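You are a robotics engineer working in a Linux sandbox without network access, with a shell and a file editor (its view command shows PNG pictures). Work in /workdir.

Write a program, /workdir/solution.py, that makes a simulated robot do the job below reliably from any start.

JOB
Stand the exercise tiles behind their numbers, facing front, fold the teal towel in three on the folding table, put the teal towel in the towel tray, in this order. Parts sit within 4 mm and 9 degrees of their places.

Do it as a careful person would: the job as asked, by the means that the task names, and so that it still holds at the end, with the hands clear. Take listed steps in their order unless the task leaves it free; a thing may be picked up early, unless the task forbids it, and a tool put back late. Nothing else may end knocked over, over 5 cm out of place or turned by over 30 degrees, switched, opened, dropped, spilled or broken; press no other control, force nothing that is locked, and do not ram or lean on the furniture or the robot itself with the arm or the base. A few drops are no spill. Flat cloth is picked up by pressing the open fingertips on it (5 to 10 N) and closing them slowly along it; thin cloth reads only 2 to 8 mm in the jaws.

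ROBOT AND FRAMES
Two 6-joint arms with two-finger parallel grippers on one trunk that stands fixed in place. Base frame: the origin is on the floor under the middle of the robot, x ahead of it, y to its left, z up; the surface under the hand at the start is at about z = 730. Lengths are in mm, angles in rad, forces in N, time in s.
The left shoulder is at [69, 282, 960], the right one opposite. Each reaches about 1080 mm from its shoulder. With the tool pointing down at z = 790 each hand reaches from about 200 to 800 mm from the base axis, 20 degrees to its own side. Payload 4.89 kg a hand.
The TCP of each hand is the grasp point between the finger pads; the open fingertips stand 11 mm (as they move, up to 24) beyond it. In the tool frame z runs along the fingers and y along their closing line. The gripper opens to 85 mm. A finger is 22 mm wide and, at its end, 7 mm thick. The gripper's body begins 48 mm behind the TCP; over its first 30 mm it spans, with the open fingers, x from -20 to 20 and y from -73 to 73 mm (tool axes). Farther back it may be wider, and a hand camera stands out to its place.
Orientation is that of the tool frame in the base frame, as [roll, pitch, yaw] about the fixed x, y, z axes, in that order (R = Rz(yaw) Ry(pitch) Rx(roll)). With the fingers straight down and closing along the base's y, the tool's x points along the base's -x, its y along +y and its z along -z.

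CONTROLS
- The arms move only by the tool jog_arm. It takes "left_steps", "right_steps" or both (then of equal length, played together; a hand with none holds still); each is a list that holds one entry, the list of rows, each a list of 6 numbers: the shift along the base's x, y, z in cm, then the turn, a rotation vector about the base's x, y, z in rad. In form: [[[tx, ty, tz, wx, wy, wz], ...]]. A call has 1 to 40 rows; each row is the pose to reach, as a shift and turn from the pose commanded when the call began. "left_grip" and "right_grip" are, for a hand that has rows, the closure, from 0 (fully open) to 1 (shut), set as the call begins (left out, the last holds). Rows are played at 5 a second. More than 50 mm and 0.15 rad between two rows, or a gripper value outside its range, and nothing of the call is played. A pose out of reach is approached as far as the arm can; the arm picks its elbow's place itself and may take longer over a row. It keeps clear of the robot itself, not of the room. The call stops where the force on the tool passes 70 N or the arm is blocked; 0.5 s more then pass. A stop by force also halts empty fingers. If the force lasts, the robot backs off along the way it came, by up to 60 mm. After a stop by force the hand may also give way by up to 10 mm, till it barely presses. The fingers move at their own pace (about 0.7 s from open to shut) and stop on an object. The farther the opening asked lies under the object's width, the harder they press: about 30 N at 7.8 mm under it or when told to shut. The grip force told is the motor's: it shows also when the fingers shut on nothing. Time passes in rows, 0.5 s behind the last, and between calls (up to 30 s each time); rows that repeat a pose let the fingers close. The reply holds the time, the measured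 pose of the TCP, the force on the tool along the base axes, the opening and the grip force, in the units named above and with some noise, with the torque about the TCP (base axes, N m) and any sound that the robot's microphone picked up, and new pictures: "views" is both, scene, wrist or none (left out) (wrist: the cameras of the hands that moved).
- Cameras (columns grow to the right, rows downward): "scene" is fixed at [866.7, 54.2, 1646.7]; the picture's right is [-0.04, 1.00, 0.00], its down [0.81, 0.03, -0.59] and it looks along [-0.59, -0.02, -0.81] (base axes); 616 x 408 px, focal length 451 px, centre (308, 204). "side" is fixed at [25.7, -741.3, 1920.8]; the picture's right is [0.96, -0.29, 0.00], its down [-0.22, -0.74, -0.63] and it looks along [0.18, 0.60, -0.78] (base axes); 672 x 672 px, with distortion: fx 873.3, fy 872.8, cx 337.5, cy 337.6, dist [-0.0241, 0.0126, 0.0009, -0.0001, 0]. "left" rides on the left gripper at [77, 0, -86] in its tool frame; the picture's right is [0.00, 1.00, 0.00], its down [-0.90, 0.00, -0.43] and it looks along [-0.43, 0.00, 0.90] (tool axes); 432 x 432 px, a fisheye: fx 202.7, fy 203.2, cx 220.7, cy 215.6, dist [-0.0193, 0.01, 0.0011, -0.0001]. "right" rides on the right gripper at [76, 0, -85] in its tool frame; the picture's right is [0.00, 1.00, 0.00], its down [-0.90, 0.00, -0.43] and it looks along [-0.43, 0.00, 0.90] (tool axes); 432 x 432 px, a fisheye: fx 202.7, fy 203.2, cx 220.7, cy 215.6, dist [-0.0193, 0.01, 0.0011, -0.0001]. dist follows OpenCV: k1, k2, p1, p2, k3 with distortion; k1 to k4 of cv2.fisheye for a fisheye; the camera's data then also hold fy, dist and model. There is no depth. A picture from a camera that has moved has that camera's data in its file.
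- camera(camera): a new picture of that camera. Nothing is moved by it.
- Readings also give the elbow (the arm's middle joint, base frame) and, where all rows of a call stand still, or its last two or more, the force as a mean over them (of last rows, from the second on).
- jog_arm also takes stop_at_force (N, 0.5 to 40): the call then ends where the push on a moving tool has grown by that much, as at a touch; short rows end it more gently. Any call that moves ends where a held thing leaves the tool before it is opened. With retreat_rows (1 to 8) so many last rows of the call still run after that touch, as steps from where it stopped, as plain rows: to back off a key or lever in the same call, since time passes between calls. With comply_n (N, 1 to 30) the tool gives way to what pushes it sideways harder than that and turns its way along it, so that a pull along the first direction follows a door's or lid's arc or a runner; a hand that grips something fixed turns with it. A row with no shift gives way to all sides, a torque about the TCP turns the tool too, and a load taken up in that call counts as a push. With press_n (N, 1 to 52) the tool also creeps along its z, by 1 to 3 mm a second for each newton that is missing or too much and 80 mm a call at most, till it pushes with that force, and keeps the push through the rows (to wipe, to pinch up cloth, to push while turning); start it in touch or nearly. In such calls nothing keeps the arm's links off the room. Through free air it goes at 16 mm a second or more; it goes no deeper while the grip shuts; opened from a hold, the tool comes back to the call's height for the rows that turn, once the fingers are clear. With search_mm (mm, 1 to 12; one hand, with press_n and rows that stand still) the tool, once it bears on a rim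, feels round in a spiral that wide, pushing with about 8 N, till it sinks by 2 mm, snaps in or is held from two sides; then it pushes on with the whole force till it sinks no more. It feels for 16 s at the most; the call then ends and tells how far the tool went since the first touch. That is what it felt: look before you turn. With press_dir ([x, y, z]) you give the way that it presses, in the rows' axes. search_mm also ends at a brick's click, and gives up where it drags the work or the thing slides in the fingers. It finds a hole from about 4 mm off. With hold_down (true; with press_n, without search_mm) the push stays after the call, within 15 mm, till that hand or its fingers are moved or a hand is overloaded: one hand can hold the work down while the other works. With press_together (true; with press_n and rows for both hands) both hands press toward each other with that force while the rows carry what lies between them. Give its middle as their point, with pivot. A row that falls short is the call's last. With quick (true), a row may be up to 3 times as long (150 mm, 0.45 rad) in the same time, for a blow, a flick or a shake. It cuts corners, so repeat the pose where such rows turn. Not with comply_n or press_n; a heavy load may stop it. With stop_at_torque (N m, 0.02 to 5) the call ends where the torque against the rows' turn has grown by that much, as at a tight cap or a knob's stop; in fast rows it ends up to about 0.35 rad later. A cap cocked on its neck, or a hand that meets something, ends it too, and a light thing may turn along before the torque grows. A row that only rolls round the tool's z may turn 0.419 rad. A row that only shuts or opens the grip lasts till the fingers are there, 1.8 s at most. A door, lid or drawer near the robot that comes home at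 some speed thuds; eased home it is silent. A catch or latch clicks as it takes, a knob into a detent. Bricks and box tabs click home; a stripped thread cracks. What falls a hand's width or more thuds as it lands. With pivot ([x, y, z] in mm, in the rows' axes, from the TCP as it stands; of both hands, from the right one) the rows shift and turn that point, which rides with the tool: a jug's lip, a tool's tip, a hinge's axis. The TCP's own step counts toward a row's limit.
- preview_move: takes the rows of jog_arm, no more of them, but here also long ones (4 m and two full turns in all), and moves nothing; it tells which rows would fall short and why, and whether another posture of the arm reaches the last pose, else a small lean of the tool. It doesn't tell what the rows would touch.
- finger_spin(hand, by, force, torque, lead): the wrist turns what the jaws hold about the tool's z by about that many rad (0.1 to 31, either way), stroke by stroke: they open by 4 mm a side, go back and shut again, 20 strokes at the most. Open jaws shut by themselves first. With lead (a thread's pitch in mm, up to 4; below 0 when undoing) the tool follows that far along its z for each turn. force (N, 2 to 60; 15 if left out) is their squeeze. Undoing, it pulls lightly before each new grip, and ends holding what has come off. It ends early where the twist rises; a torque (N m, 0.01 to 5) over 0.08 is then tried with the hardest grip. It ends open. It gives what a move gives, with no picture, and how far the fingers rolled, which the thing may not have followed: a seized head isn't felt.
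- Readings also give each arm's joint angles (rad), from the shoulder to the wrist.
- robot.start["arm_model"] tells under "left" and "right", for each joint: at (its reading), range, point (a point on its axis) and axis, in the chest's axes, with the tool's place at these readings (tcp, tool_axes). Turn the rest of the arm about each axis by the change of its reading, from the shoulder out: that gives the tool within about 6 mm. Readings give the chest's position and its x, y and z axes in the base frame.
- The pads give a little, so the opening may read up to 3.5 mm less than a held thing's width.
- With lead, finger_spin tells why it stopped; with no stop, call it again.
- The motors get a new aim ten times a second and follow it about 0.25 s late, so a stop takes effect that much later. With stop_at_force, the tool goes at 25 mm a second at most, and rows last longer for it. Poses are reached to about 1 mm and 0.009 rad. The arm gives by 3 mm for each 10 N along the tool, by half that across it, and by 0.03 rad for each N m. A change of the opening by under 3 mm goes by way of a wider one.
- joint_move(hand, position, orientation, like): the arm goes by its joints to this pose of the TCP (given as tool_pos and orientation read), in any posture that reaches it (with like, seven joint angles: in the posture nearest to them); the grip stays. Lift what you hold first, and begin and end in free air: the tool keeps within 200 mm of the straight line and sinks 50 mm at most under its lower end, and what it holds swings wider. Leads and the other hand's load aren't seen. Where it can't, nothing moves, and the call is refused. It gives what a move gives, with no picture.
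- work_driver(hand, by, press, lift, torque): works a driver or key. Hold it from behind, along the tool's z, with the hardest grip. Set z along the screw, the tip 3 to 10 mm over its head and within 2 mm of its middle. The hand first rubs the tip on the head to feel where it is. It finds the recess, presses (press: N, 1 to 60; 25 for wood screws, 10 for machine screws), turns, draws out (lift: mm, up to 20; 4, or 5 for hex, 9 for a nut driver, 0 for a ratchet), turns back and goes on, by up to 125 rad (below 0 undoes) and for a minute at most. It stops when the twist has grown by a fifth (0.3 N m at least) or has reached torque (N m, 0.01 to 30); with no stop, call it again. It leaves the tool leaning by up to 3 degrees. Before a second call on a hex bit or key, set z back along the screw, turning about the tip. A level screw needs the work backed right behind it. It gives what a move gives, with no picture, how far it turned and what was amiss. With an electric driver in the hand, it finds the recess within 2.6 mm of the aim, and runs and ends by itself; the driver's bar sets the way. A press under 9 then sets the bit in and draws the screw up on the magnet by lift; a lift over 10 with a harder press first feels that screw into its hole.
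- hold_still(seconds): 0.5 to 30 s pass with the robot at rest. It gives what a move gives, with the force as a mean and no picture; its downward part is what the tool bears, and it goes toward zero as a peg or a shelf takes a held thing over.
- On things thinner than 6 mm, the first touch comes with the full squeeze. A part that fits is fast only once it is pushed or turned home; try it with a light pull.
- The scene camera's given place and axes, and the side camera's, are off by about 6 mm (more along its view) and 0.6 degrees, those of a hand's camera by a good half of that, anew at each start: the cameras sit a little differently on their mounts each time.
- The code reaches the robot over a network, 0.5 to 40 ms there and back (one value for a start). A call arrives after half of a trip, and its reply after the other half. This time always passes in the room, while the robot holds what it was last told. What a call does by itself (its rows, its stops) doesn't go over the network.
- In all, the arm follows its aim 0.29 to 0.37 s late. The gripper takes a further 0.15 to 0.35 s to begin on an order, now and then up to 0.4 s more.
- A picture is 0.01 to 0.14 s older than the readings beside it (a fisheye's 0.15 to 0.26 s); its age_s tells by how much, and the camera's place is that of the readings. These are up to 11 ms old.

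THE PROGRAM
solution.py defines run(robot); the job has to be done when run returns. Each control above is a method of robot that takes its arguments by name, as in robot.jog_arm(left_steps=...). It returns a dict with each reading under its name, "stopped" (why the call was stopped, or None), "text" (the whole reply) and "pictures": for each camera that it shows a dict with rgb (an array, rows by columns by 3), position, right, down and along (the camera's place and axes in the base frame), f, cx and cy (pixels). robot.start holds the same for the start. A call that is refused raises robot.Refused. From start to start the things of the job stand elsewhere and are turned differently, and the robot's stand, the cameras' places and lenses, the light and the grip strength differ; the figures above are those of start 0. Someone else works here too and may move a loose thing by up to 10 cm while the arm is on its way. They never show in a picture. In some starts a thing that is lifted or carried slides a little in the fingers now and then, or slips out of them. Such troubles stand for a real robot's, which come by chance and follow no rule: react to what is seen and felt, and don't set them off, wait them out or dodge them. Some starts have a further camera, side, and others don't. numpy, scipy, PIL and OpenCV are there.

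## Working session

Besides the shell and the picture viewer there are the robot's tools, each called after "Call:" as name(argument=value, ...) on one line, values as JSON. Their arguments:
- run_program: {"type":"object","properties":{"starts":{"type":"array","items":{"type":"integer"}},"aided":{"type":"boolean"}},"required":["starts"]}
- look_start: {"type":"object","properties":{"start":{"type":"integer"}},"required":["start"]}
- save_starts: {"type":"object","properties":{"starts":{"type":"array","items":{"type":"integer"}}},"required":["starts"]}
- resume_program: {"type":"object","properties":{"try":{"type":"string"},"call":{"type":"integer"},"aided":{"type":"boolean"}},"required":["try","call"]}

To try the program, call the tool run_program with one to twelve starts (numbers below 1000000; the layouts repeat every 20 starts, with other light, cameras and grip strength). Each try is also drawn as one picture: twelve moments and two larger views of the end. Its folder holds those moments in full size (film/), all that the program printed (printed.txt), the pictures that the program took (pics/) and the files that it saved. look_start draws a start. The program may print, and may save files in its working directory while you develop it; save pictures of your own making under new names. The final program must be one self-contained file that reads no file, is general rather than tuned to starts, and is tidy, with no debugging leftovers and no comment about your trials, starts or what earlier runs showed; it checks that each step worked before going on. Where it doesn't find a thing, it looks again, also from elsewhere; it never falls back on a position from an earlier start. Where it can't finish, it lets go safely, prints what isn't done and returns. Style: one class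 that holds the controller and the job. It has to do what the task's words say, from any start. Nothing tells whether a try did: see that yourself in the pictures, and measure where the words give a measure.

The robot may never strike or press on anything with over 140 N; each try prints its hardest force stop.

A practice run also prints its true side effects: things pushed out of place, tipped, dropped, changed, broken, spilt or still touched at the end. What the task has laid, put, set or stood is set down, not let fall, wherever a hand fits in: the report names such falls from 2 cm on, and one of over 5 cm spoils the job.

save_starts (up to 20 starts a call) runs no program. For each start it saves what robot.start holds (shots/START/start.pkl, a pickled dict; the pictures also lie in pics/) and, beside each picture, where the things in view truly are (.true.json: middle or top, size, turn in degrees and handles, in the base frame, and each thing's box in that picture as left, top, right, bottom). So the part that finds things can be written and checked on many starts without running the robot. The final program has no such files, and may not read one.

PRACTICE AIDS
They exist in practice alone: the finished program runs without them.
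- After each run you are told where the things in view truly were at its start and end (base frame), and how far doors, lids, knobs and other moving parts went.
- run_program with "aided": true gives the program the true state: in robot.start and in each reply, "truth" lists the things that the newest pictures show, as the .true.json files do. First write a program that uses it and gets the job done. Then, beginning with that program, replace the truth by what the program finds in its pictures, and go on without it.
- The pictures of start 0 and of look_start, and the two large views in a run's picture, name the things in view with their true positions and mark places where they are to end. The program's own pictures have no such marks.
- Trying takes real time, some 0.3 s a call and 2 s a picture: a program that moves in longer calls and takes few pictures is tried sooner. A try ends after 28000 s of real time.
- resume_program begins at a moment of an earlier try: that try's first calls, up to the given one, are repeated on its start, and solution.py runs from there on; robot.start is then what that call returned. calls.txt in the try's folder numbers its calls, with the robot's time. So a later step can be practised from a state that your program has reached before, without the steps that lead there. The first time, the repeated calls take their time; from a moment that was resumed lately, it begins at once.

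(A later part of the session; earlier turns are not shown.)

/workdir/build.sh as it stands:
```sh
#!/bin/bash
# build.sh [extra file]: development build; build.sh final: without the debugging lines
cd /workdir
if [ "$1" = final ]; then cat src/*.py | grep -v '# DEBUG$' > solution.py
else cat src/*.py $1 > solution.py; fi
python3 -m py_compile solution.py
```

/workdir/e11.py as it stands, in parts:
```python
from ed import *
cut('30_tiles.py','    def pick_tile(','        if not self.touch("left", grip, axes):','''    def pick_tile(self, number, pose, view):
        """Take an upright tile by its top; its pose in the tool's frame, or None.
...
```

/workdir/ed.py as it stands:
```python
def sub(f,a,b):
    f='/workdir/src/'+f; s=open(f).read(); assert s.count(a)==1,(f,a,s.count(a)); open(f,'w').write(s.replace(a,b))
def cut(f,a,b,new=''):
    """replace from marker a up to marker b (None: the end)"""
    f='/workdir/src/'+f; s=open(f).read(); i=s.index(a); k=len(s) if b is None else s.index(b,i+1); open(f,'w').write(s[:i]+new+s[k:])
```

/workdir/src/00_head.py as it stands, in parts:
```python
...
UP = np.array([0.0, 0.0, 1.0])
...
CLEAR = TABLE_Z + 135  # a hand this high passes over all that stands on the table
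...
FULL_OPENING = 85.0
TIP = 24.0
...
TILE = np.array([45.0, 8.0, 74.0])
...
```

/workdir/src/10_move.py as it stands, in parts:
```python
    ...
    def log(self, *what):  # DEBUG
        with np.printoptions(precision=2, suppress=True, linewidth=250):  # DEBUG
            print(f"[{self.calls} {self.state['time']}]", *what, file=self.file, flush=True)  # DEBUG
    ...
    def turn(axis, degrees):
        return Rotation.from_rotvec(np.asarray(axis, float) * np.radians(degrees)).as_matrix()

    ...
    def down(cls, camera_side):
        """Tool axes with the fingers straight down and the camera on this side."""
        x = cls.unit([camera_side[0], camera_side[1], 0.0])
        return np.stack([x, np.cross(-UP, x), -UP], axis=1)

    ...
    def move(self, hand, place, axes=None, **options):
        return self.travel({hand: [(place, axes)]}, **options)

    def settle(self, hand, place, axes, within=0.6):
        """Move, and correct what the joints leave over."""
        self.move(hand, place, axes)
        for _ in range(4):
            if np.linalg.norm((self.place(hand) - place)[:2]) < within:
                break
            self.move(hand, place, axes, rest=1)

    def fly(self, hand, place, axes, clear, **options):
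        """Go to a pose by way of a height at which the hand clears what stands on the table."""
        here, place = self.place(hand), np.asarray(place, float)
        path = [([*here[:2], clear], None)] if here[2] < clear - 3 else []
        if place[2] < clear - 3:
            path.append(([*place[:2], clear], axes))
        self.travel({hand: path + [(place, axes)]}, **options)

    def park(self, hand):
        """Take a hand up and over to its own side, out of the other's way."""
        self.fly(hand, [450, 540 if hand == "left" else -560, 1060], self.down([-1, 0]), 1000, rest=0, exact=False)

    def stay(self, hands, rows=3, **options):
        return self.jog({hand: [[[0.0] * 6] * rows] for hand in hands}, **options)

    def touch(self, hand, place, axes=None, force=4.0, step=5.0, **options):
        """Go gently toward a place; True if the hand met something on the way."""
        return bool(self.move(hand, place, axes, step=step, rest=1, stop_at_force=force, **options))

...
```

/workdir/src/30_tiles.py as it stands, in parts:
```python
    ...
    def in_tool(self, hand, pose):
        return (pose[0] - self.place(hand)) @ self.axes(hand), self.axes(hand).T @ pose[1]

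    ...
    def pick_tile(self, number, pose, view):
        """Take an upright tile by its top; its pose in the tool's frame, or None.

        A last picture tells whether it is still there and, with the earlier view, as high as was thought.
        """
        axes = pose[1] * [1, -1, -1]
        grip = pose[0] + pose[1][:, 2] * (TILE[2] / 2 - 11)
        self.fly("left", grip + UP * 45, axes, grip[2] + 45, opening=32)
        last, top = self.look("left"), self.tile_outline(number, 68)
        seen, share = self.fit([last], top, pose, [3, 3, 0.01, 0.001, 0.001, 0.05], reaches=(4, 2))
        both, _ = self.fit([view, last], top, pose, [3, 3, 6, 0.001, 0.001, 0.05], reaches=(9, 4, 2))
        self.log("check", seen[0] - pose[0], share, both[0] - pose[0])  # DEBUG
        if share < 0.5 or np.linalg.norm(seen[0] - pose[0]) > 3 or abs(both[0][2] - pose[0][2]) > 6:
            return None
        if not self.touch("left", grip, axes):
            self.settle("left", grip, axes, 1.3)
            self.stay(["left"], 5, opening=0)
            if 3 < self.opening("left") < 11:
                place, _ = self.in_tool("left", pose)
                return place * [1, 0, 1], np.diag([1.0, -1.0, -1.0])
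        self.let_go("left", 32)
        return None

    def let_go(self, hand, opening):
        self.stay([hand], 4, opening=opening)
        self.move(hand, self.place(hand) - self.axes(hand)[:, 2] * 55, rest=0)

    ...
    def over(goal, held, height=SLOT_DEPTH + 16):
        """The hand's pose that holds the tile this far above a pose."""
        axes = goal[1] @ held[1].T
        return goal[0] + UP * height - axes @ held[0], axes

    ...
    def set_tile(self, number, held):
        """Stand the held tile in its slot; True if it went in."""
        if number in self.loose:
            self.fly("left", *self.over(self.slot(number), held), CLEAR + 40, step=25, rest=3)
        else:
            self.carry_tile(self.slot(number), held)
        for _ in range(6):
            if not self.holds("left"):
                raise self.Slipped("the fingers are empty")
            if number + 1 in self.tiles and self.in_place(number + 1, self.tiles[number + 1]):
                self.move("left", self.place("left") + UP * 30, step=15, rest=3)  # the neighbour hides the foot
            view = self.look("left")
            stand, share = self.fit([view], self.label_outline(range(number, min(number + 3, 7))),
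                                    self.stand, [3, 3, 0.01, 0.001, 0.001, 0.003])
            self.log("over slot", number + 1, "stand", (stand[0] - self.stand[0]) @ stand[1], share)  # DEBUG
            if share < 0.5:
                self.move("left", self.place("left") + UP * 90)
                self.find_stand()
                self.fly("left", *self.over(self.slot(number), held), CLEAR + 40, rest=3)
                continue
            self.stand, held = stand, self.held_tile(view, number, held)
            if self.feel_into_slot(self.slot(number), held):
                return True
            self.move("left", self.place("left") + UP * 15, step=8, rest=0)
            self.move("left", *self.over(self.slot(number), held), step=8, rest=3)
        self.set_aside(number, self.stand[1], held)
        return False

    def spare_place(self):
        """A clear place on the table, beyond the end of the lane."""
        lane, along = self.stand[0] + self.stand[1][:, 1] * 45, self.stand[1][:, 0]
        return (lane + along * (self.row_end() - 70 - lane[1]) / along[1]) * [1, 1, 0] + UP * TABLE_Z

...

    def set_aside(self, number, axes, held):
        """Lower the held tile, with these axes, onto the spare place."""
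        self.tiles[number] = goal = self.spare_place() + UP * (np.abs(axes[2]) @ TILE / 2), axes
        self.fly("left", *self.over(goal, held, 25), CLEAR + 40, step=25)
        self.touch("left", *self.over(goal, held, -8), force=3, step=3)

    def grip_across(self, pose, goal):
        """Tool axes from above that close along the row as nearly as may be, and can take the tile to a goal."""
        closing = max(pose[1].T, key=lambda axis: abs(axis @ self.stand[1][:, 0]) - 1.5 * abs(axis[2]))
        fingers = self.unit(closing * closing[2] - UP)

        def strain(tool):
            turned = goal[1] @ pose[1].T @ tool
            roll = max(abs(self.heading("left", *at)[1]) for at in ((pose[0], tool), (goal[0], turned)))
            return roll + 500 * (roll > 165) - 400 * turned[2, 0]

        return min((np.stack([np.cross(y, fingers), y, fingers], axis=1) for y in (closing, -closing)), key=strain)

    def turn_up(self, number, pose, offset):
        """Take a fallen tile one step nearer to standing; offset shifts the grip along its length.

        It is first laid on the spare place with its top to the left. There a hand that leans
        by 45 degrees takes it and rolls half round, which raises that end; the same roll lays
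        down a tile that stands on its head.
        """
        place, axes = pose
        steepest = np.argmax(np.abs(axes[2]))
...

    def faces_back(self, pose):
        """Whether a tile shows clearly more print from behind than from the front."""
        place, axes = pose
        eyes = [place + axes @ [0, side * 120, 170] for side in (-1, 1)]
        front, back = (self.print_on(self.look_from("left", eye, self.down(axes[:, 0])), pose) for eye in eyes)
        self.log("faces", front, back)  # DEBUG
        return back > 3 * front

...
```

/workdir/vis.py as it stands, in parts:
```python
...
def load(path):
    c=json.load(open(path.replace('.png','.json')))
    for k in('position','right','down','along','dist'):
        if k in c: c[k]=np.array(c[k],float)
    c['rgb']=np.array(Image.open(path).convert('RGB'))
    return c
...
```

```bash
cd /workdir && head -c 1800 shots/0/pics/000_scene.true.json
```

```text
{"time_s": 0.0, "things": [{"name": "exercise stand", "centre": [517.0, 91.0, 743.0], "size": [377.0, 56.0, 26.0], "yaw": -92.0, "tilt": 0, "foot_top_z": [730.0, 756.0], "box": [242, 301, 428, 345]}, {"name": "exercise tile", "centre": [605.0, 93.0, 777.0], "size": [45.0, 8.0, 74.0], "yaw": -92.0, "tilt": 0, "foot_top_z": [740.0, 814.0], "box": [324, 352, 349, 368]}, {"name": "exercise tile", "centre": [601.0, -13.0, 777.0], "size": [45.0, 8.0, 74.0], "yaw": -92.0, "tilt": 0, "foot_top_z": [740.0, 814.0], "box": [267, 348, 293, 364]}, {"name": "exercise tile", "centre": [612.0, 305.0, 777.0], "size": [45.0, 8.0, 74.0], "yaw": -92.0, "tilt": 0, "foot_top_z": [740.0, 814.0], "box": [433, 360, 466, 376]}, {"name": "exercise tile", "centre": [603.0, 40.0, 777.0], "size": [45.0, 8.0, 74.0], "yaw": -92.0, "tilt": 0, "foot_top_z": [740.0, 814.0], "box": [296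, 350, 320, 366]}, {"name": "exercise tile", "centre": [610.0, 252.0, 777.0], "size": [45.0, 8.0, 74.0], "yaw": -92.0, "tilt": 0, "foot_top_z": [740.0, 814.0], "box": [406, 358, 437, 374]}, {"name": "exercise tile", "centre": [607.0, 146.0, 777.0], "size": [45.0, 8.0, 74.0], "yaw": -92.0, "tilt": 0, "foot_top_z": [740.0, 814.0], "box": [351, 354, 378, 370]}, {"name": "exercise tile", "centre": [609.0, 199.0, 777.0], "size": [45.0, 8.0, 74.0], "yaw": -92.0, "tilt": 0, "foot_top_z": [740.0, 814.0], "box": [378, 356, 407, 372]}, {"name": "teal towel", "centre": [351.0, -201.0, 750.0], "corners": [[172.0, -141.0, 733.0], [260.0, -238.0, 744.0], [452.0, -269.0, 753.0], [436.0, -81.0, 743.0]], "top_z": 804.0, "own_corners": [[349.0, -227.0, 733.0], [418.0, -303.0, 737.0], [436.0, -81.0, 743.0], [172.0, -141.0, 733.0]], "lies_open": 0.33, "box": [158, 190, 265, 287]}, {"name": "folding table", "top": [585.0, -345.0, 730.0], "size"
```

```bash
cd /workdir && python3 - <<'E'
import json,glob,numpy as np
for s in range(20):
    T={}
    for f in glob.glob(f'shots/{s}/pics/*true.json'):
        for t in json.load(open(f))['things']:
            if 'centre' in t: T.setdefault(t['name'],{})[tuple(t['centre'])]=t
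    st=list(T['exercise stand'].values())[0]; h=list(T['tile holder'].values())[0]; tw=list(T['teal towel'].values())[0]
    ys=[c[1] for c in T['exercise tile']]
    end=min(st['centre'][1]-159-45,min(ys)-31)
    sp=np.array([st['centre'][0]+50,end-70])
    print(s,st['centre'][:2],st.get('yaw'),h['centre'][:2],h['size'],'towel xmax',max(c[0] for c in tw['corners']),tw.get('top_z'),'spare',sp,int(np.hypot(*(sp-[60,420]))))
E
```

```text
0 [517.0, 91.0] -92.0 [603.0, 146.0] [377.0, 56.0, 26.0] towel xmax 452.0 804.0 spare [ 567. -183.] 787
1 [521.0, 149.0] -94.0 [612.0, 139.0] [377.0, 56.0, 26.0] towel xmax 452.0 804.0 spare [ 571. -125.] 747
2 [592.0, 14.0] -93.0 [680.0, 68.0] [377.0, 56.0, 26.0] towel xmax 502.0 804.0 spare [ 642. -260.] 895
3 [513.0, 123.0] -89.0 [626.0, 139.0] [377.0, 56.0, 26.0] towel xmax 452.0 804.0 spare [ 563. -151.] 760
4 [510.0, 55.0] -88.0 [611.0, 74.0] [377.0, 56.0, 26.0] towel xmax 452.0 804.0 spare [ 560. -219.] 811
5 [520.0, 167.0] -91.0 [596.0, 170.0] [377.0, 56.0, 26.0] towel xmax 452.0 804.0 spare [ 570. -107.] 733
6 [521.0, 139.0] -87.0 [617.0, 158.0] [377.0, 56.0, 26.0] towel xmax 452.0 804.0 spare [ 571. -135.] 754Traceback (most recent call last):
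  File "<stdin>", line 7, in <module>
KeyError: 'tile holder'
```

```bash
cd /workdir && python3 - <<'E'
from ed import *
f='30_tiles.py'
sub(f,'''        if not self.touch("left", grip, axes):
            self.settle("left", grip, axes, 1.3)
''','''        short = self.touch("left", grip, axes) * (np.linalg.norm(self.place("left") - grip) + 2)
        if short < 12:  # the knuckles may meet a neighbour that stands higher
            self.settle("left", grip + pose[1][:, 2] * short, axes, 1.3)
''')
sub(f,'''        self.set_aside(number, self.stand[1], held)
''','''        self.set_aside("left", number, self.stand[1], held)
''')
cut(f,'    def set_aside(','    def grip_across','''    def set_aside(self, hand, number, axes, held):
        """Lower the held tile, with these axes, onto the spare place."""
        self.tiles[number] = goal = self.spare_place() + UP * (np.abs(axes[2]) @ TILE / 2), axes
        self.fly(hand, *self.over(goal, held, 25), CLEAR + 40, step=25)
        self.touch(hand, *self.over(goal, held, -8), force=3, step=3)

''')
cut(f,'    def turn_up(','    def faces_back','''    def shift_tile(self, hand, number, pose, tool, offset, goal):
        """Grip a loose tile with these tool axes, this far toward its top, and set it aside with the goal's axes."""
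        (place, axes), fingers = pose, tool[:, 2]
        width = np.abs(tool[:, 1] @ axes) @ TILE
        surface = np.min((TILE / 2 - [0, 0, abs(offset)]) / (np.abs(fingers @ axes) + 1e-6))
        tip = TIP - 13 * (width / FULL_OPENING) ** 2.6
        grip, opening = place + axes[:, 2] * offset + fingers * (17 - surface - tip), min(width + 16, FULL_OPENING)
        self.log("turn up", hand, "goal", goal.ravel(), "tool", fingers, tool[:, 0], width, grip)  # DEBUG
        self.fly(hand, grip - fingers * 70 + UP * 10, tool, CLEAR + 40, opening=opening)
        self.move(hand, grip - fingers * 40, tool, step=15, stop_at_force=4)
        if self.touch(hand, grip, tool, step=3):
            self.move(hand, self.place(hand) + UP * 1.5, step=2)
        self.stay([hand], 5, opening=0)
        if abs(self.opening(hand) - width + 1.5) < 4.5:
            self.set_aside(hand, number, goal, self.in_tool(hand, pose))
        self.let_go(hand, opening)

    def turn_up(self, number, pose, offset):
        """Take a fallen tile one step nearer to standing; offset shifts the grip along its length.

        It is first laid on the spare place with its top to the right. There the right hand,
        leaning by 45 degrees, takes it and rolls half round, which raises that end; the same
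        roll lays down a tile that stands on its head.
        """
        place, axes = pose
        steepest = np.argmax(np.abs(axes[2]))
        up = np.eye(3)[steepest] * np.sign(axes[2, steepest])
        left = -np.eye(3)[2] if steepest < 2 else np.eye(3)[1] * np.sign(axes[2, 1] + 0.2 * axes[1, 1])
        goal = np.array([np.cross(left, up), left, up])
        askew = Rotation.from_matrix(axes @ goal.T)
        if np.linalg.norm((place - self.spare_place())[:2]) > 40 or askew.magnitude() > 0.35 or up[2] == 1:
            tool = self.grip_across(pose, (self.spare_place(), goal))
            self.shift_tile("left", number, pose, tool, offset * (abs(tool[:, 1] @ axes[:, 2]) < 0.5), goal)
            return
        side, offset = (1, 8) if steepest < 2 else (-1, -12)
        tool = self.turn([1, 0, 0], 45) @ self.down([0, side])
        self.park("left")
        try:
            self.shift_tile("right", number, pose, askew.as_matrix() @ tool, offset, self.turn(tool[:, 2], 180) @ goal)
        except self.Slipped:
            self.let_go("right", FULL_OPENING)
        self.park("right")

''')
sub(f,'''self.stand[0] + self.stand[1][:, 1] * 45, self.stand[1][:, 0]''','''self.stand[0] + self.stand[1][:, 1] * 35, self.stand[1][:, 0]''')
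E
./build.sh x12.py && echo ok
```

```text
ok
```

Call:
run_program(starts=[0,11,17,2], aided=true)

```text
start 0: the program ran to its end; ended at 188 s after 107 calls; force stops 0; side effects: ex tile7 is still touched; picture: runs/047_start0/film.png
truly, at the start (base frame, mm): exercise stand middle [517.0, 91.0, 743.0], turned -92.0 degrees; exercise tile middle [605.0, 93.0, 777.0], turned -92.0 degrees; exercise tile middle [601.0, -13.0, 777.0], turned -92.0 degrees; exercise tile middle [612.0, 305.0, 777.0], turned -92.0 degrees; exercise tile middle [603.0, 40.0, 777.0], turned -92.0 degrees; exercise tile middle [610.0, 252.0, 777.0], turned -92.0 degrees; exercise tile middle [607.0, 146.0, 777.0], turned -92.0 degrees; exercise tile middle [609.0, 199.0, 777.0], turned -92.0 degrees; teal towel middle [351.0, -201.0, 750.0], its own corners [[349.0, -227.0, 733.0], [418.0, -303.0, 737.0], [436.0, -81.0, 743.0], [172.0, -141.0, 733.0]], 33% lying open; folding table top [585.0, -345.0, 730.0], turned -90.0 degrees; towel tray top [345.0, 175.0, 735.0], turned -90.0 degrees; thumb nut middle [637.0, 455.0, 737.0], turned -90.0 degrees; press cap middle [688.0, 455.0, 738.0], turned -90.0 degrees; thumb nut middle [583.0, 455.0, 737.0], turned -90.0 degrees; press cap middle [736.0, 455.0, 738.0], turned -90.0 degrees; tile holder middle [603.0, 146.0, 743.0], turned -92.0 degrees
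truly, at the end (base frame, mm): exercise stand middle [515.0, 98.0, 743.0], turned -92.0 degrees; exercise tile middle [606.0, 93.0, 777.0], turned -92.0 degrees; exercise tile middle [523.0, 203.0, 777.0], turned -92.0 degrees; exercise tile middle [521.0, 150.0, 777.0], turned -92.0 degrees; exercise tile middle [604.0, 40.0, 777.0], turned -92.0 degrees; exercise tile middle [612.0, 252.0, 777.0], turned -92.0 degrees; exercise tile middle [608.0, 146.0, 777.0], turned -92.0 degrees; exercise tile middle [547.0, -169.0, 893.0], turned -5.0 degrees; teal towel middle [351.0, -201.0, 750.0], its own corners [[349.0, -227.0, 733.0], [418.0, -303.0, 737.0], [436.0, -81.0, 743.0], [172.0, -141.0, 733.0]], 33% lying open; folding table top [585.0, -345.0, 730.0], turned -90.0 degrees; towel tray top [345.0, 175.0, 735.0], turned -90.0 degrees; wash basket middle [806.0, -290.0, 772.0], turned -96.0 degrees; tile holder middle [604.0, 146.0, 743.0], turned -92.0 degrees; purple shorts middle [786.0, -418.0, 768.0], its own corners (two of the hem, then the upper outer ends) [[742.0, -403.0, 736.0], [738.0, -534.0, 736.0], [842.0, -543.0, 741.0], [883.0, -398.0, 737.0]], the middle of its top edge [799.0, -496.0, 736.0], 18% lying open; stopwatch middle [601.0, -730.0, 739.0], turned -82.0 degrees; folded grey shorts middle [371.0, -860.0, 754.0], turned -89.0 degrees
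2 in 60
3 in 35
failed 7 Blocked('the left hand does not reach [ 548. -193.  772.]')

start 11: the program ran to its end; ended at 375 s after 190 calls; force stops 0; side effects: none; picture: runs/047_start11/film.png
truly, at the start (base frame, mm): exercise stand middle [539.0, -2.0, 743.0], turned -98.0 degrees; exercise tile middle [651.0, 32.0, 777.0], turned -94.0 degrees; exercise tile middle [643.0, -73.0, 777.0], turned -94.0 degrees; exercise tile middle [666.0, 244.0, 777.0], turned -94.0 degrees; exercise tile middle [647.0, -21.0, 777.0], turned -94.0 degrees; exercise tile middle [662.0, 191.0, 777.0], turned -94.0 degrees; exercise tile middle [655.0, 85.0, 777.0], turned -94.0 degrees; exercise tile middle [659.0, 138.0, 777.0], turned -94.0 degrees; teal towel middle [351.0, -251.0, 750.0], its own corners [[349.0, -277.0, 733.0], [418.0, -353.0, 737.0], [436.0, -131.0, 743.0], [172.0, -191.0, 733.0]], 33% lying open; folding table top [585.0, -395.0, 730.0], turned -90.0 degrees; towel tray top [345.0, 125.0, 735.0], turned -90.0 degrees; tile holder middle [651.0, 85.0, 743.0], turned -94.0 degrees; thumb nut middle [583.0, 405.0, 737.0], turned -90.0 degrees; thumb nut middle [529.0, 405.0, 737.0], turned -90.0 degrees; thumb nut middle [637.0, 405.0, 737.0], turned -90.0 degrees; thumb nut middle [475.0, 405.0, 737.0], turned -90.0 degrees
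truly, at the end (base frame, mm): exercise stand middle [539.0, -2.0, 743.0], turned -98.0 degrees; exercise tile middle [651.0, 32.0, 777.0], turned -94.0 degrees; exercise tile middle [558.0, 102.0, 777.0], turned -98.0 degrees; exercise tile middle [550.0, 49.0, 777.0], turned -98.0 degrees; exercise tile middle [542.0, -3.0, 777.0], turned -98.0 degrees; exercise tile middle [662.0, 191.0, 777.0], turned -94.0 degrees; exercise tile middle [655.0, 85.0, 777.0], turned -94.0 degrees; exercise tile middle [658.0, 138.0, 777.0], turned -94.0 degrees; teal towel middle [351.0, -251.0, 750.0], its own corners [[349.0, -277.0, 733.0], [418.0, -353.0, 737.0], [436.0, -131.0, 743.0], [172.0, -191.0, 733.0]], 33% lying open; folding table top [585.0, -395.0, 730.0], turned -90.0 degrees; towel tray top [345.0, 125.0, 735.0], turned -90.0 degrees; tile holder middle [651.0, 85.0, 743.0], turned -94.0 degrees; towel tray middle [345.0, 125.0, 745.0], turned -90.0 degrees; stopwatch middle [601.0, -780.0, 739.0], turned -82.0 degrees; thumb nut middle [475.0, 405.0, 737.0], turned -90.0 degrees; thumb nut middle [529.0, 405.0, 737.0], turned -90.0 degrees
2 in 220
3 in 67
4 in 66

start 17: the program ran to its end; ended at 283 s after 151 calls; force stops 0; side effects: none; picture: runs/047_start17/film.png
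truly, at the start (base frame, mm): exercise stand middle [574.0, 25.0, 743.0], turned -89.0 degrees; exercise tile middle [656.0, -19.0, 777.0], turned -91.0 degrees; exercise tile middle [654.0, -125.0, 777.0], turned -91.0 degrees; exercise tile middle [659.0, 193.0, 777.0], turned -91.0 degrees; exercise tile middle [655.0, -72.0, 777.0], turned -91.0 degrees; exercise tile middle [658.0, 140.0, 777.0], turned -91.0 degrees; exercise tile middle [657.0, 34.0, 777.0], turned -91.0 degrees; exercise tile middle [657.0, 87.0, 777.0], turned -91.0 degrees; teal towel middle [401.0, -301.0, 750.0], its own corners [[399.0, -327.0, 733.0], [468.0, -402.0, 737.0], [486.0, -181.0, 743.0], [222.0, -241.0, 733.0]], 33% lying open; folding table top [635.0, -445.0, 730.0], turned -90.0 degrees; towel tray top [395.0, 75.0, 735.0], turned -90.0 degrees; tile holder middle [653.0, 34.0, 743.0], turned -91.0 degrees; towel tray middle [395.0, 75.0, 745.0], turned -90.0 degrees; thumb nut middle [579.0, 355.0, 737.0], turned -90.0 degrees; thumb nut middle [633.0, 355.0, 737.0], turned -90.0 degrees; thumb nut middle [525.0, 355.0, 737.0], turned -90.0 degrees
truly, at the end (base frame, mm): exercise stand middle [574.0, 25.0, 743.0], turned -89.0 degrees; exercise tile middle [575.0, 184.0, 777.0], turned -89.0 degrees; exercise tile middle [653.0, -125.0, 777.0], turned -91.0 degrees; exercise tile middle [659.0, 193.0, 777.0], turned -91.0 degrees; exercise tile middle [578.0, 24.0, 777.0], turned -88.0 degrees; exercise tile middle [579.0, -27.0, 777.0], turned -89.0 degrees; exercise tile middle [656.0, 34.0, 777.0], turned -91.0 degrees; exercise tile middle [657.0, 87.0, 777.0], turned -91.0 degrees; teal towel middle [401.0, -301.0, 750.0], its own corners [[399.0, -327.0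, 733.0], [468.0, -402.0, 737.0], [486.0, -181.0, 743.0], [222.0, -241.0, 733.0]], 33% lying open; folding table top [635.0, -445.0, 730.0], turned -90.0 degrees; towel tray top [395.0, 75.0, 735.0], turned -90.0 degrees; tile holder middle [652.0, 34.0, 743.0], turned -91.0 degrees; towel tray middle [395.0, 75.0, 745.0], turned -90.0 degrees; thumb nut middle [525.0, 355.0, 737.0], turned -90.0 degrees; thumb nut middle [579.0, 355.0, 737.0], turned -90.0 degrees; thumb nut middle [633.0, 355.0, 737.0], turned -90.0 degrees
1 in 37
4 in 168
5 in 58

start 2: the program ran to its end; ended at 323 s after 170 calls; force stops 0; side effects: none; picture: runs/047_start2/film.png
truly, at the start (base frame, mm): exercise stand middle [592.0, 14.0, 743.0], turned -93.0 degrees; exercise tile middle [684.0, 15.0, 777.0], turned -90.0 degrees; exercise tile middle [684.0, -91.0, 777.0], turned -90.0 degrees; exercise tile middle [684.0, 227.0, 777.0], turned -90.0 degrees; exercise tile middle [684.0, -38.0, 777.0], turned -90.0 degrees; exercise tile middle [684.0, 174.0, 777.0], turned -90.0 degrees; exercise tile middle [684.0, 68.0, 777.0], turned -90.0 degrees; exercise tile middle [684.0, 121.0, 777.0], turned -90.0 degrees; teal towel middle [401.0, -301.0, 750.0], its own corners [[399.0, -327.0, 733.0], [468.0, -402.0, 737.0], [486.0, -181.0, 743.0], [222.0, -241.0, 733.0]], 33% lying open; folding table top [635.0, -445.0, 730.0], turned -90.0 degrees; towel tray top [395.0, 75.0, 735.0], turned -90.0 degrees; wash basket middle [869.0, -350.0, 772.0], turned -95.0 degrees; purple shorts middle [851.0, -478.0, 768.0], its own corners (two of the hem, then the upper outer ends) [[807.0, -464.0, 736.0], [805.0, -594.0, 736.0], [909.0, -602.0, 741.0], [947.0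, -456.0, 737.0]], the middle of its top edge [865.0, -555.0, 736.0], 18% lying open; tile holder middle [680.0, 68.0, 743.0], turned -90.0 degrees; thumb nut middle [579.0, 355.0, 737.0], turned -90.0 degrees; thumb nut middle [525.0, 355.0, 737.0], turned -90.0 degrees
truly, at the end (base frame, mm): exercise stand middle [592.0, 14.0, 743.0], turned -93.0 degrees; exercise tile middle [684.0, 15.0, 777.0], turned -90.0 degrees; exercise tile middle [684.0, -91.0, 777.0], turned -90.0 degrees; exercise tile middle [599.0, 65.0, 777.0], turned -93.0 degrees; exercise tile middle [596.0, 13.0, 777.0], turned -93.0 degrees; exercise tile middle [683.0, 174.0, 777.0], turned -90.0 degrees; exercise tile middle [590.0, -93.0, 777.0], turned -93.0 degrees; exercise tile middle [684.0, 121.0, 777.0], turned -90.0 degrees; teal towel middle [401.0, -301.0, 750.0], its own corners [[399.0, -327.0, 733.0], [468.0, -402.0, 737.0], [486.0, -181.0, 743.0], [222.0, -241.0, 733.0]], 33% lying open; folding table top [635.0, -445.0, 730.0], turned -90.0 degrees; towel tray top [395.0, 75.0, 735.0], turned -90.0 degrees; tile holder middle [680.0, 68.0, 743.0], turned -90.0 degrees; towel tray middle [395.0, 75.0, 745.0], turned -90.0 degrees; thumb nut middle [525.0, 355.0, 737.0], turned -90.0 degrees; thumb nut middle [579.0, 355.0, 737.0], turned -90.0 degrees; thumb nut middle [633.0, 355.0, 737.0], turned -90.0 degrees
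3 in 65
4 in 63
6 in 173
```

```bash
cd /workdir && ls runs | tail -5; grep -v "  look" runs/047_start0/log.txt | cut -c1-330 | tail -42
```

```text
046_start7
047_start0
047_start11
047_start17
047_start2
[87 141.8]   jog l [615.6  59.9 872.2] F[ 0.3   0.32 -0.03] w28.0 g0.1 
[89 144.6]   jog l [ 617.4 -199.1  869.6] F[-0.07 -0.6   0.06] w28.0 g0.0 
[91 148.4]   jog l [671.6   7.8 869. ] F[0.07 0.18 0.  ] w28.0 g0.1 
[93 151.2]   jog l [409.3   8.8 870.4] F[-0.59  0.04 -0.08] w28.0 g0.1 
[94 151.2] loose 7 [539.3  -69.09 756.  ] [540.59 -68.95 758.73] 0.8958333333333334
[94 151.2]    up [-0.75 -0.13  0.64] front [-0.65  0.03 -0.76] [[], [0.006, 0.007, 0.01, 0.015], [], [0.015, 0.009, 0.012, 0.02]] [([540.0, -68.0, 759.0], 50)]
[94 151.2] turn up left goal [ 1.  0.  0. -0. -0. -1.  0.  1.  0.] tool [-0.01  0.11 -0.99] [ 1.    0.08 -0.  ] 45.00000000000001 [540.67 -70.01 768.44]
[95 161.5]   jog l [540.1 -76.5 848.4] F[ 0.37 -0.24 -0.16] w61.0 g0.1 
[96 164.1]   jog l [540.8 -75.4 808.8] F[-0.03 -0.12 -0.2 ] w61.0 g0.0 
[97 167.7]   jog l [542.  -70.9 770.7] F[0.2 0.3 1.4] w61.0 g0.0 stopped in row 15 (left hand): the force on the tool changed by as much as was asked; the commanded pose now lies on the row's line, as far along as t
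[98 168.9]   jog l [541.8 -71.  771.9] F[-0.03  0.08 -0.27] w61.0 g0.2 
[99 170.9]   jog l [542.3 -72.8 774.9] F[-0.41 -3.19  4.76] w45.2 g29.2 
[100 176.1]   jog l [ 545.  -180.5  902.5] F[-0.7 -0.2 -0.1] w45.2 g29.4  left hand out of reach, approached as far as the arm can: row 22 (row 22: joint 3 at its end (1 is at the shoulder); short by 10.0 mm and 0.105 rad)
[100 176.1] Traceback (most recent call last):
  File "solution.py", line 1487, in run
    try: j.stand_tile(n); print(n + 1, "in" if j.in_place(n, j.tiles[n]) else "NOT IN", round(j.state["time"] - t))
         ~~~~~~~~~~~~^^^
  File "solution.py", line 913, in stand_tile
    self.turn_up(number, pose, offset)
    ~~~~~~~~~~~~^^^^^^^^^^^^^^^^^^^^^^
  File "solution.py", line 862, in turn_up
    self.shift_tile("left", number, pose, tool, offset * (abs(tool[:, 1] @ axes[:, 2]) < 0.5), goal)
    ~~~~~~~~~~~~~~~^^^^^^^^^^^^^^^^^^^^^^^^^^^^^^^^^^^^^^^^^^^^^^^^^^^^^^^^^^^^^^^^^^^^^^^^^^^^^^^^^
  File "solution.py", line 844, in shift_tile
    self.set_aside(hand, number, goal, self.in_tool(hand, pose))
    ~~~~~~~~~~~~~~^^^^^^^^^^^^^^^^^^^^^^^^^^^^^^^^^^^^^^^^^^^^^^
  File "solution.py", line 815, in set_aside
    self.fly(hand, *self.over(goal, held, 25), CLEAR + 40, step=25)
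    ~~~~~~~~^^^^^^^^^^^^^^^^^^^^^^^^^^^^^^^^^^^^^^^^^^^^^^^^^^^^^^^
  File "solution.py", line 257, in fly
    self.travel({hand: path + [(place, axes)]}, **options)
    ~~~~~~~~~~~^^^^^^^^^^^^^^^^^^^^^^^^^^^^^^^^^^^^^^^^^^^
  File "solution.py", line 237, in travel
    raise self.Blocked(f"the {hand} hand does not reach {poses[hand][-1][0].round()}")
<run_path>.Job.Blocked: the left hand does not reach [ 548. -193.  772.]

[101 182.7]   jog l [ 545.3 -181.3  762.7] F[ 0.22  0.   -0.28] w45.2 g29.2 
[102 184.2]   jog l [ 545.3 -181.3  762.7] F[ 0.05  0.01 -0.15] w45.2 g29.8 
[103 186.2]   jog l [ 546.7 -179.9  899.7] F[0.1 0.1 0. ] w45.2 g29.1 
[104 186.2] snap released ([[349, -227, 733], [418, -303, 737], [436, -81, 743], [172, -141, 733]], 804.0, 0.33)
[105 187.1]   jog r [ 450.3 -559.2 1060.4] F[-0.2 -0.1  0.4] w85.2 g0.0 
[106 187.9]   jog l [ 546.7 -178.8  907.7] F[-0.5  0.2 -0.3] w45.2 g29.5  left hand out of reach, approached as far as the arm can: row 1 (row 1: joint 3 at its end (1 is at the shoulder); short by 9.0 mm and 0.0 rad)
```

```bash
cd /workdir && cat src/50*
```

```text
    # ------------------------------------------------------------------ towel

    def look_down(self, spot):
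        return self.look_from("left", (spot[0], max(spot[1], -330), 1100), self.down([-1, 0]), 950)

    def find_tray(self):
        """Find the tray, and the table's near edge before it."""
        spots = [(380, 170), (450, 50), (450, 300), (330, 50), (330, 300), (560, 170), (400, -200)]
        for spot in ([self.tray[0]] if self.tray else []) + spots:
            for _ in range(3):
                view = self.look_down(spot)
                tray = self.spot_tray(view)
                if tray is None:
                    break
                if np.linalg.norm(tray[0] - spot) < 70:
                    self.tray = tray
                    self.front = self.front or self.spot_front(view)
                    self.log("tray", self.tray, "front", self.front)  # DEBUG
                    return
                spot = tray[0]
        raise self.Failed("the tray is not to be seen")

    def find_towel(self, near, z):
        """The towel's outline at height z, from two places above it, and one of the two views."""
        for spot in (near, (450, -200), (450, 100), (600, -300), (300, -300), (400, 350)):
            for _ in range(3):
                views = [self.look_down(np.add(spot, shift)) for shift in ((30, 90), (-30, -20))]
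                outline, cut = self.spot_towel(views, z)
                if outline is None:
                    break
                middle = self.box(outline)[0]
                self.log("towel", *self.box(outline), round(self.area(outline)), round(self.area(outline) / self.box(outline)[2].prod(), 3))  # DEBUG
                if np.linalg.norm(middle - spot) < 90:
                    while len(cut) and len(views) < 4:
                        self.log("cut", cut[len(cut) // 2], len(cut))  # DEBUG
                        views.append(self.look_down((middle + 2 * cut[len(cut) // 2]) / 3))
                        outline, cut = self.spot_towel(views, z)
                    if outline is not None:
                        return outline, views[1]
                spot = middle
        raise self.Failed("the towel is not to be seen")

    def bed(self):
        """The middle of the towel's near edge when it is laid: beside the other things, in reach of both hands."""
        side = min(self.tray[0][1] - TRAY[1] / 2, self.row_end())
        return np.array([max(self.front + 70, 345), side - 55 - WIDTH / 2])

    def corner_pairs(self, outline, near=None):
        """Pairs of corners, left and right; first those most like the ends of a short edge, near a place if given."""
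        def rating(pair):
            _, length, winding = self.hem(*pair)
            middle, line = (pair[0]["tip"] + pair[1]["tip"]) / 2, pair[0]["tip"] - pair[1]["tip"]
            return (pair[0]["flaw"] + pair[1]["flaw"] + min(abs(length - WIDTH + 8) / 12, 8) + winding
                    + (line @ [0.3, 1] < 0) + (0 if near is None else np.linalg.norm(middle - near) / 40))

        corners = self.corners(outline)
        pairs = [(left, right) for left, right in itertools.permutations(corners, 2)
                 if np.linalg.norm(left["tip"] - right["tip"]) > 190
                 and self.unit(left["tip"] - right["tip"])[1] > -0.4]
        self.log("corners", *[(c["tip"].round().tolist(), round(float(c["flaw"]), 1)) for c in corners], sorted(round(float(rating(p)), 1) for p in pairs)[:3])  # DEBUG
        return sorted(pairs, key=rating)

    def bite(self, corner, edge):
        """Where to pinch one of a corner's two edges, short of the table's own, and the way into the cloth there."""
        along, across = corner["edges"][edge], corner["edges"][1 - edge]
        inward = self.unit(across - along * (across @ along))
        place = corner["tip"] + along * MARGIN + inward * (BITE - JAWS / 2)
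        overhang = self.front + 14 + abs(inward[0]) * JAWS / 2 - place[0]
        return place + along * np.clip(overhang / max(along[0], 0.3), 0, 90), inward

    def bites(self, pair):
        """For each hand, its bite on the edge between two corners."""
        return {hand: self.bite(corner, self.hem(corner, other)[0])
                for hand, corner, other in zip(HANDS, pair, pair[::-1])}

    def past_rim(self, points):
        """How far outside the tray's rim these points lie."""
        middle, ahead = self.tray
        return np.max(np.abs((points - middle) @ np.c_[ahead, self.across(ahead)]) - TRAY / 2, axis=1)

    def has_room(self, place, inward):
        """Whether a hand can pinch here: clear of all other things, and not where it has twice got no cloth."""
        fingers, body = (place + np.outer([-half, 0, half], inward) for half in (JAWS / 2, 60))
        along, back = ((body - self.stand[0][:2]) @ self.stand[1][:2, :2]).T
        return ((np.all(self.past_rim(fingers) > 20) or np.all(self.past_rim(fingers) < -28))
                and not np.any((np.abs(along) < 3.5 * PITCH + 6) & (back > -50))
                and self.front + 8 < fingers[:, 0].min() and body[:, 0].max() + 20 < self.front + FREE_DEPTH
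                and fingers[:, 1].min() > self.tray[0][1] - TRAY[1] / 2 - FREE_WIDTH
                and sum(np.linalg.norm(place - miss) < 18 for miss in self.misses) < 2)

    def grip_for(self, hand, bite, goal, spin=0.0):
        """The upright axes for a bite that best let the wrist go on to a goal, turning by spin degrees."""
        def strain(axes):
            turned = self.turn(UP, spin) @ axes
            heading, roll = self.heading(hand, (*bite[0], TABLE_Z), axes)
            reached, last_roll = self.heading(hand, (*goal[:2], TABLE_Z), turned)
            facing_other = turned[1, 0] * SIDE[hand] < -0.5
            return max(abs(roll), abs(last_roll)) + abs(reached - heading - spin) + 30 * facing_other

        return min((self.down(side * np.cross(UP, [*bite[1], 0])) for side in (-1, 1)), key=strain)

    def pinch(self, bites, grips, outline, layers=1, onward=None):
        """Press the fingertips on the cloth and close them along it, if the towel still has this outline.

        On several layers the hands tip their outer fingers down to the table, and the inner
        ones stay in place. Poses that the hands are to go on to have to be in reach as well.
        """
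        jaws, tip, shift = (JAWS, 0, 0) if layers == 1 else (STACK_JAWS, -8, STACK_JAWS / 5)
        paths = {}
        for hand, (place, inward) in bites.items():
            middle, inward = np.array([*place, TABLE_Z + TIP]), np.r_[inward, 0]
            axes = self.lean(hand, middle, self.turn(np.cross(UP, inward), tip) @ grips[hand], inward)
            paths[hand] = [(middle + UP * height, axes) for height in (190, 70, 10)]
        if not all(self.has_room(*bite) for bite in bites.values()): self.log("no room")  # DEBUG
        if not (all(self.has_room(*bite) for bite in bites.values()) and self.reaches(paths)
                and (onward is None or self.reaches({hand: paths[hand] + onward[hand] for hand in bites}))):
            raise self.Unreachable("the towel lies out of the hands' reach")
        self.misses += [place for place, _ in bites.values()]
        self.travel({hand: path[:1] for hand, path in paths.items()}, rest=0, opening=jaws, exact=False)
        self.travel({hand: path[1:2] for hand, path in paths.items()}, rest=3, exact=False)
        if any(np.linalg.norm(self.place(hand) - path[1][0]) > 10 for hand, path in paths.items()):
            raise self.Missed("the hands do not get to the towel")
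        if "left" in bites and not self.still_there(self.look("left"), outline, bites["left"][0]):
            raise self.Missed("the towel has moved")
        self.travel({hand: path[2:] for hand, path in paths.items()}, step=6, stop_at_force=10, exact=False)
        if any(self.place(hand)[2] > path[2][0][2] + 35 for hand, path in paths.items()):
            raise self.Missed("something is in the hands' way")
        press = dict(press_n=7, press_dir=[0, 0, -1])
        self.stay(bites, 10, **press)
        for opening in (jaws / 2, 0):
            self.travel({hand: [(self.place(hand) + np.r_[bites[hand][1], 0] * shift, None)] for hand in bites},
                        step=6, opening=opening, exact=False, **press)
        self.snap("pinched")  # DEBUG
        if not all(self.holds(hand) for hand in bites):
            self.misses[-len(bites):] = [place for hand, (place, _) in bites.items() if not self.holds(hand)]
            raise self.Missed("the fingers got no cloth")
        self.misses = []

    def carry(self, grips, stations, span, **options):
        """Take the middle between the hands through stations (x, y, z); span runs from the right hand to the left."""
        paths = {}
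        for hand in grips:
            places = [np.array(station, float) + np.r_[span, 0] * SIDE[hand] / 2 for station in stations]
            paths[hand] = [(place, self.lean(hand, place, grips[hand])) for place in places]
        return self.travel(paths, **{"step": 18, **options})

    def release(self, hands=HANDS):
        """Open the hands, take them straight up, and make room for the left one to look."""
        self.stay(hands, 4, opening=34)
        self.travel({hand: [(self.place(hand) * [1, 1, 0] + UP * max(self.place(hand)[2], 900), None)]
                     for hand in hands}, step=20, rest=0, exact=False)
        self.snap("released")  # DEBUG
        self.park("right")

    def hang(self, bites, spot, outline):
        """Lift the towel by two bites and draw them taut, the left one at a spot; the hands' axes and span.

        A long span is drawn out farther ahead, where the arms have room for it.
        """
        line, ahead = bites["left"][0] - bites["right"][0], np.array([180.0, 0, 0])
        twist, span = -self.bearing([line[1], -line[0]]), np.linalg.norm(line) - 4
        self.log("hang", spot, bites, twist, span)  # DEBUG
        start = np.r_[bites["right"][0] + line / 2, TABLE_Z + TIP + 90]
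        end = spot - [0, span / 2, 0] + ahead * (span > SHORT_SPAN)
        grips, hung, paths = {}, {}, {}
        for hand, bite in bites.items():
            spin, arm = twist + (90 - self.bearing(bite[1]) - twist) % 180 - 90, np.array([0, SIDE[hand] * span / 2, 0])
            grips[hand], paths[hand] = self.grip_for(hand, bite, end + arm, spin), []
            for share in (0, 1 / 3, 2 / 3, 1):
                place = start + (end - start) * share + self.turn(UP, twist * (share - 1)) @ arm
                hung[hand] = self.turn(UP, spin * share) @ grips[hand]
                paths[hand].append((place, self.lean(hand, place, hung[hand])))
        self.pinch(bites, grips, outline, onward=paths)
        self.travel({hand: [(self.place(hand) + UP * 90, None)] for hand in HANDS}, step=20, rest=0, exact=False)
        self.travel({hand: path[1:] for hand, path in paths.items()}, step=25, exact=False)
        if span > SHORT_SPAN or not self.touch("right", spot - [0, SHORT_SPAN + 5, 0], force=3, step=3, exact=False):
            span = max(span, SHORT_SPAN)
            self.carry(hung, [spot + ahead - [0, span / 2, 0]], (0, span), step=25, exact=False)
            self.touch("right", spot + ahead - [0, max(LENGTH + 20, span), 0], force=3, step=3, exact=False)
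        if not all(self.holds(hand) for hand in HANDS):
            raise self.Slipped("a hand has lost the towel")
        return hung, self.place("left")[1] - self.place("right")[1] - 4

    def lay_out(self, outline, neat):
        """Lift the towel by two corners and lay it down open; the stage that this should bring it to.

        If they are the ends of a short edge, that third is folded back. A towel that was
        not neat before hangs askew, and gets more room.
        """
        x, y = self.bed() + ([0, 0] if neat else [8, -25])
        left, top = y + WIDTH / 2 - MARGIN, TIP + LENGTH - BITE + (30 if neat else 50)
        for pair in self.corner_pairs(outline, (x, y) if neat else None)[:6]:
            with contextlib.suppress(self.Unreachable):
                grips, span = self.hang(self.bites(pair), np.array([x - 75, left, TABLE_Z + top]), outline)
                break
        else:
            return self.fetch(outline)
        self.log("span", span)  # DEBUG
        self.snap("hanging")  # DEBUG
        if span < SHORT_SPAN - 5:
            end, stage = (193, ONE_FOLD) if neat else (165, OPENED)
            path = [(-75, top)] * 6 + [(265, 270), (300, 170), (end + 55, 130), (end + 15, 80), (end, 40)]
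        else:
            path, stage = [(250, 400), (250, 290), (120, 170), (15, 70), (-15, 40)], HEAP
        self.carry(grips, [(x + ahead, left - span / 2, TABLE_Z + up) for ahead, up in path], (0, span), exact=False)
        self.release()
        return stage

    def draw_out(self, hand):
        """Lay down a towel that hangs from one hand, drawn out along the clear part of the table."""
        x, y = self.bed()
        self.park("left" if hand == "right" else "right")
        if hand == "right":
            end = max(y - 330, self.tray[0][1] - TRAY[1] / 2 - FREE_WIDTH + 70)
            path = [(x + 80, end + 480, 600), (x + 80, end + 480, 560), (x + 80, end, 40)]
        else:
            path = [(x + 190, y + 20, 560), (x + 190, y + 20, 440), (x - 40, y + 90, 40)]
        path.insert(0, (*self.place(hand)[:2], max(self.place(hand)[2] - TABLE_Z, 560)))
        self.carry({hand: self.down([-1, 0])}, np.add(path, UP * TABLE_Z), (0, 0), step=25, exact=False)
        self.release([hand])

    def fetch(self, outline):
        """Lift the towel with one hand, by a corner if it can, so that it falls open, and lay it down."""
        corners = sorted(self.corners(outline), key=lambda corner: corner["flaw"])
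        bites = [self.bite(corner, edge) for corner in corners if corner["flaw"] < 6 for edge in (0, 1)]
        middle = outline.mean(0)
        bites += [(place, np.array([0.0, 1.0])) for place in [middle, *(middle + outline[::len(outline) // 8]) / 2]
                  if cv2.pointPolygonTest(outline.astype(np.float32), place.tolist(), True) > JAWS / 2]
        for hand, other in (HANDS[::-1], HANDS):
            self.park(other)
            for bite in bites:
                self.log("fetch", hand, bite)  # DEBUG
                with contextlib.suppress(self.Unreachable):
                    self.pinch({hand: bite}, {hand: self.grip_for(hand, bite, bite[0])}, outline)
                    self.draw_out(hand)
                    return HEAP
        raise self.Failed("the towel lies out of the hands' reach")

    def fold_over(self, outline):
        """Fold the near third over the other two."""
        middle, ahead, size = self.box(outline)
        pairs = self.corner_pairs(outline, middle - ahead * size[0] / 2)
        if not pairs:
            raise self.Unreachable("the towel shows no corners")
        bites = self.bites(pairs[0])
        grips = {hand: self.grip_for(hand, bites[hand], bites[hand][0] + ahead * 260) for hand in HANDS}
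        self.pinch(bites, grips, outline)
        start = (self.place("left") + self.place("right"))[:2] / 2
        span = self.across(ahead) * (np.linalg.norm(self.place("left") - self.place("right")) - 2)
        end = middle + ahead * (size[0] / 2 - 38)
        arc = [(0, 10), (0.03, 30), (0.15, 75), (0.35, 110), (0.55, 115), (0.8, 90), (0.95, 55), (1, 33)]
        stations = [(*start + (end - start) * share, TABLE_Z + TIP + height) for share, height in arc]
        try:
            self.carry(grips, stations, span, step=15, exact=False)
        except self.Slipped:
            reached = (self.place("left") + self.place("right"))[0] / 2
            self.carry(grips, [at for at in stations[:0:-1] if at[0] < reached] + stations[:1], span, exact=False)
            raise self.Missed("a corner slipped out of the fingers")
        self.release()
        return FOLDED

    def put_in_tray(self, outline):
        """Take the folded towel by its two ends, held taut, and set it down in the tray."""
        middle, ahead, size = self.box(outline)
        goal, across = self.tray[0] + self.tray[1] * 4, self.across(ahead)
        half = size[1] / 2 - STACK_BITE + STACK_JAWS / 2
        bites = {hand: (middle + across * SIDE[hand] * half, -across * SIDE[hand]) for hand in HANDS}
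        grips = {hand: self.grip_for(hand, bites[hand], goal + across * SIDE[hand] * half) for hand in HANDS}
        self.pinch(bites, grips, outline, layers=3)
        span = np.linalg.norm(self.place("left") - self.place("right")) - 3
        start = (self.place("left") + self.place("right"))[:2] / 2
        spin = self.turn(UP, self.bearing(self.tray[1]) - self.bearing(ahead))
        ends = {"left": ({hand: spin @ grips[hand] for hand in HANDS}, goal, self.across(self.tray[1]) * span),
                "right": (grips, start, across * span)}
        high, leader = TRAY_RIM + 95, "left"
        try:
            self.carry(grips, [(*start, high)], across * span, step=12, rest=0, exact=False)
            self.carry(ends["left"][0], [(goal[0], start[1], high), (*goal, high)], ends["left"][2], step=25)
        except self.Slipped:
            leader = "left" if self.holds("left") else "right"  # the loose end has to trail
            grips, goal, line = ends[leader]
            short = goal - self.unit(line) * SIDE[leader] * 100
            self.carry(grips, [(self.tray[0][0], self.place("left")[1] - span / 2, high), (*short, high)], line)
        grips, goal, line = ends[leader]
        self.carry(grips, [(*goal, TRAY_RIM + 45)], line, step=15, rest=3, exact=False)
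        self.carry(grips, [(*goal, TRAY_FLOOR + TIP + 7)], line, step=5, stop_at_force=6, exact=False)
        self.release()

    def has_shape(self, outline, length, slack):
        """Whether the outline is a rectangle of this length by the towel's width."""
        _, _, size = self.box(outline)
        return (abs(size[0] - length) < slack and abs(size[1] - WIDTH - 3) < slack + 2
                and self.area(outline) > (size[0] - slack - 2) * (size[1] - slack))

    def stage_seen(self, aim, outline, view, slack):
        """How far the towel has got: to the stage that the last move aimed at, or to an earlier one."""
        if aim == FOLDED:
            return FOLDED if self.has_shape(outline, LENGTH / 3 + 5, slack + 6) else HEAP
        if (aim == ONE_FOLD and self.has_shape(outline, LENGTH * 2 / 3 + 8, slack)
                and self.box(outline)[2][0] + self.flap(view, outline) > LENGTH + 5 - slack):
            return ONE_FOLD
        return OPENED if aim != HEAP and self.area(outline) > 0.52 * LENGTH * WIDTH else HEAP

    def stow_towel(self):
        """Fold the towel and put it in the tray, looking after each move at what it has brought about.

        A towel that gets no further, or lies unfolded on the tray, is shaken out from one hand.
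        """
        self.find_tray()
        stage, effort, slack, expected = HEAP, 0, 8, self.bed() + [30, 100]
        for _ in range(40):
            outline, view = self.find_towel(expected, STACK_Z if stage == FOLDED else CLOTH_Z)
            stage, expected = self.stage_seen(stage, outline, view, slack), self.bed() + [WIDTH / 2, 0]
            self.o = outline; self.mark(f"step{_}")  # DEBUG
            self.log("STEP", _, "stage", stage, "effort", effort, "slack", slack)  # DEBUG
            self.done.discard("fold")
            if stage == FOLDED:
                self.done.add("fold")
                self.find_tray()
                if np.all(self.past_rim(outline) < -3):
                    return
            roomy = stage != HEAP or self.area(outline) > 0.52 * LENGTH * WIDTH
            effort += 1 if roomy else 2
            try:
                if effort > 6 + 3 * stage + 2 * roomy or (stage != FOLDED and np.any(self.past_rim(outline) < -10)):
                    stage, effort = self.fetch(outline), 0
                elif stage == FOLDED:
                    self.put_in_tray(outline)
                    expected = self.tray[0]
                elif stage == ONE_FOLD:
                    stage = self.fold_over(outline)
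                else:
                    stage, slack = self.lay_out(outline, neat=stage == OPENED), min(slack + 1.5 * stage, 20)
            except self.Unreachable:
                self.log("missed reach")  # DEBUG
                effort = np.inf
            except self.Missed:
                self.log("missed", __import__("sys").exc_info()[1])  # DEBUG
                self.release()
            except (self.Slipped, self.Blocked):
                self.log("slipped", __import__("sys").exc_info()[1])  # DEBUG
                self.let_down()
                stage = HEAP
        raise self.Failed("the towel does not come to lie as it should")

    def let_down(self):
        """Lay down what is left in the hands, from one of them."""
        for hand, other in (HANDS[::-1], HANDS):
            if self.holds(hand):
                self.stay([other], 4, opening=34)
                with contextlib.suppress(self.Slipped):
                    return self.draw_out(hand)
        return self.release()
```

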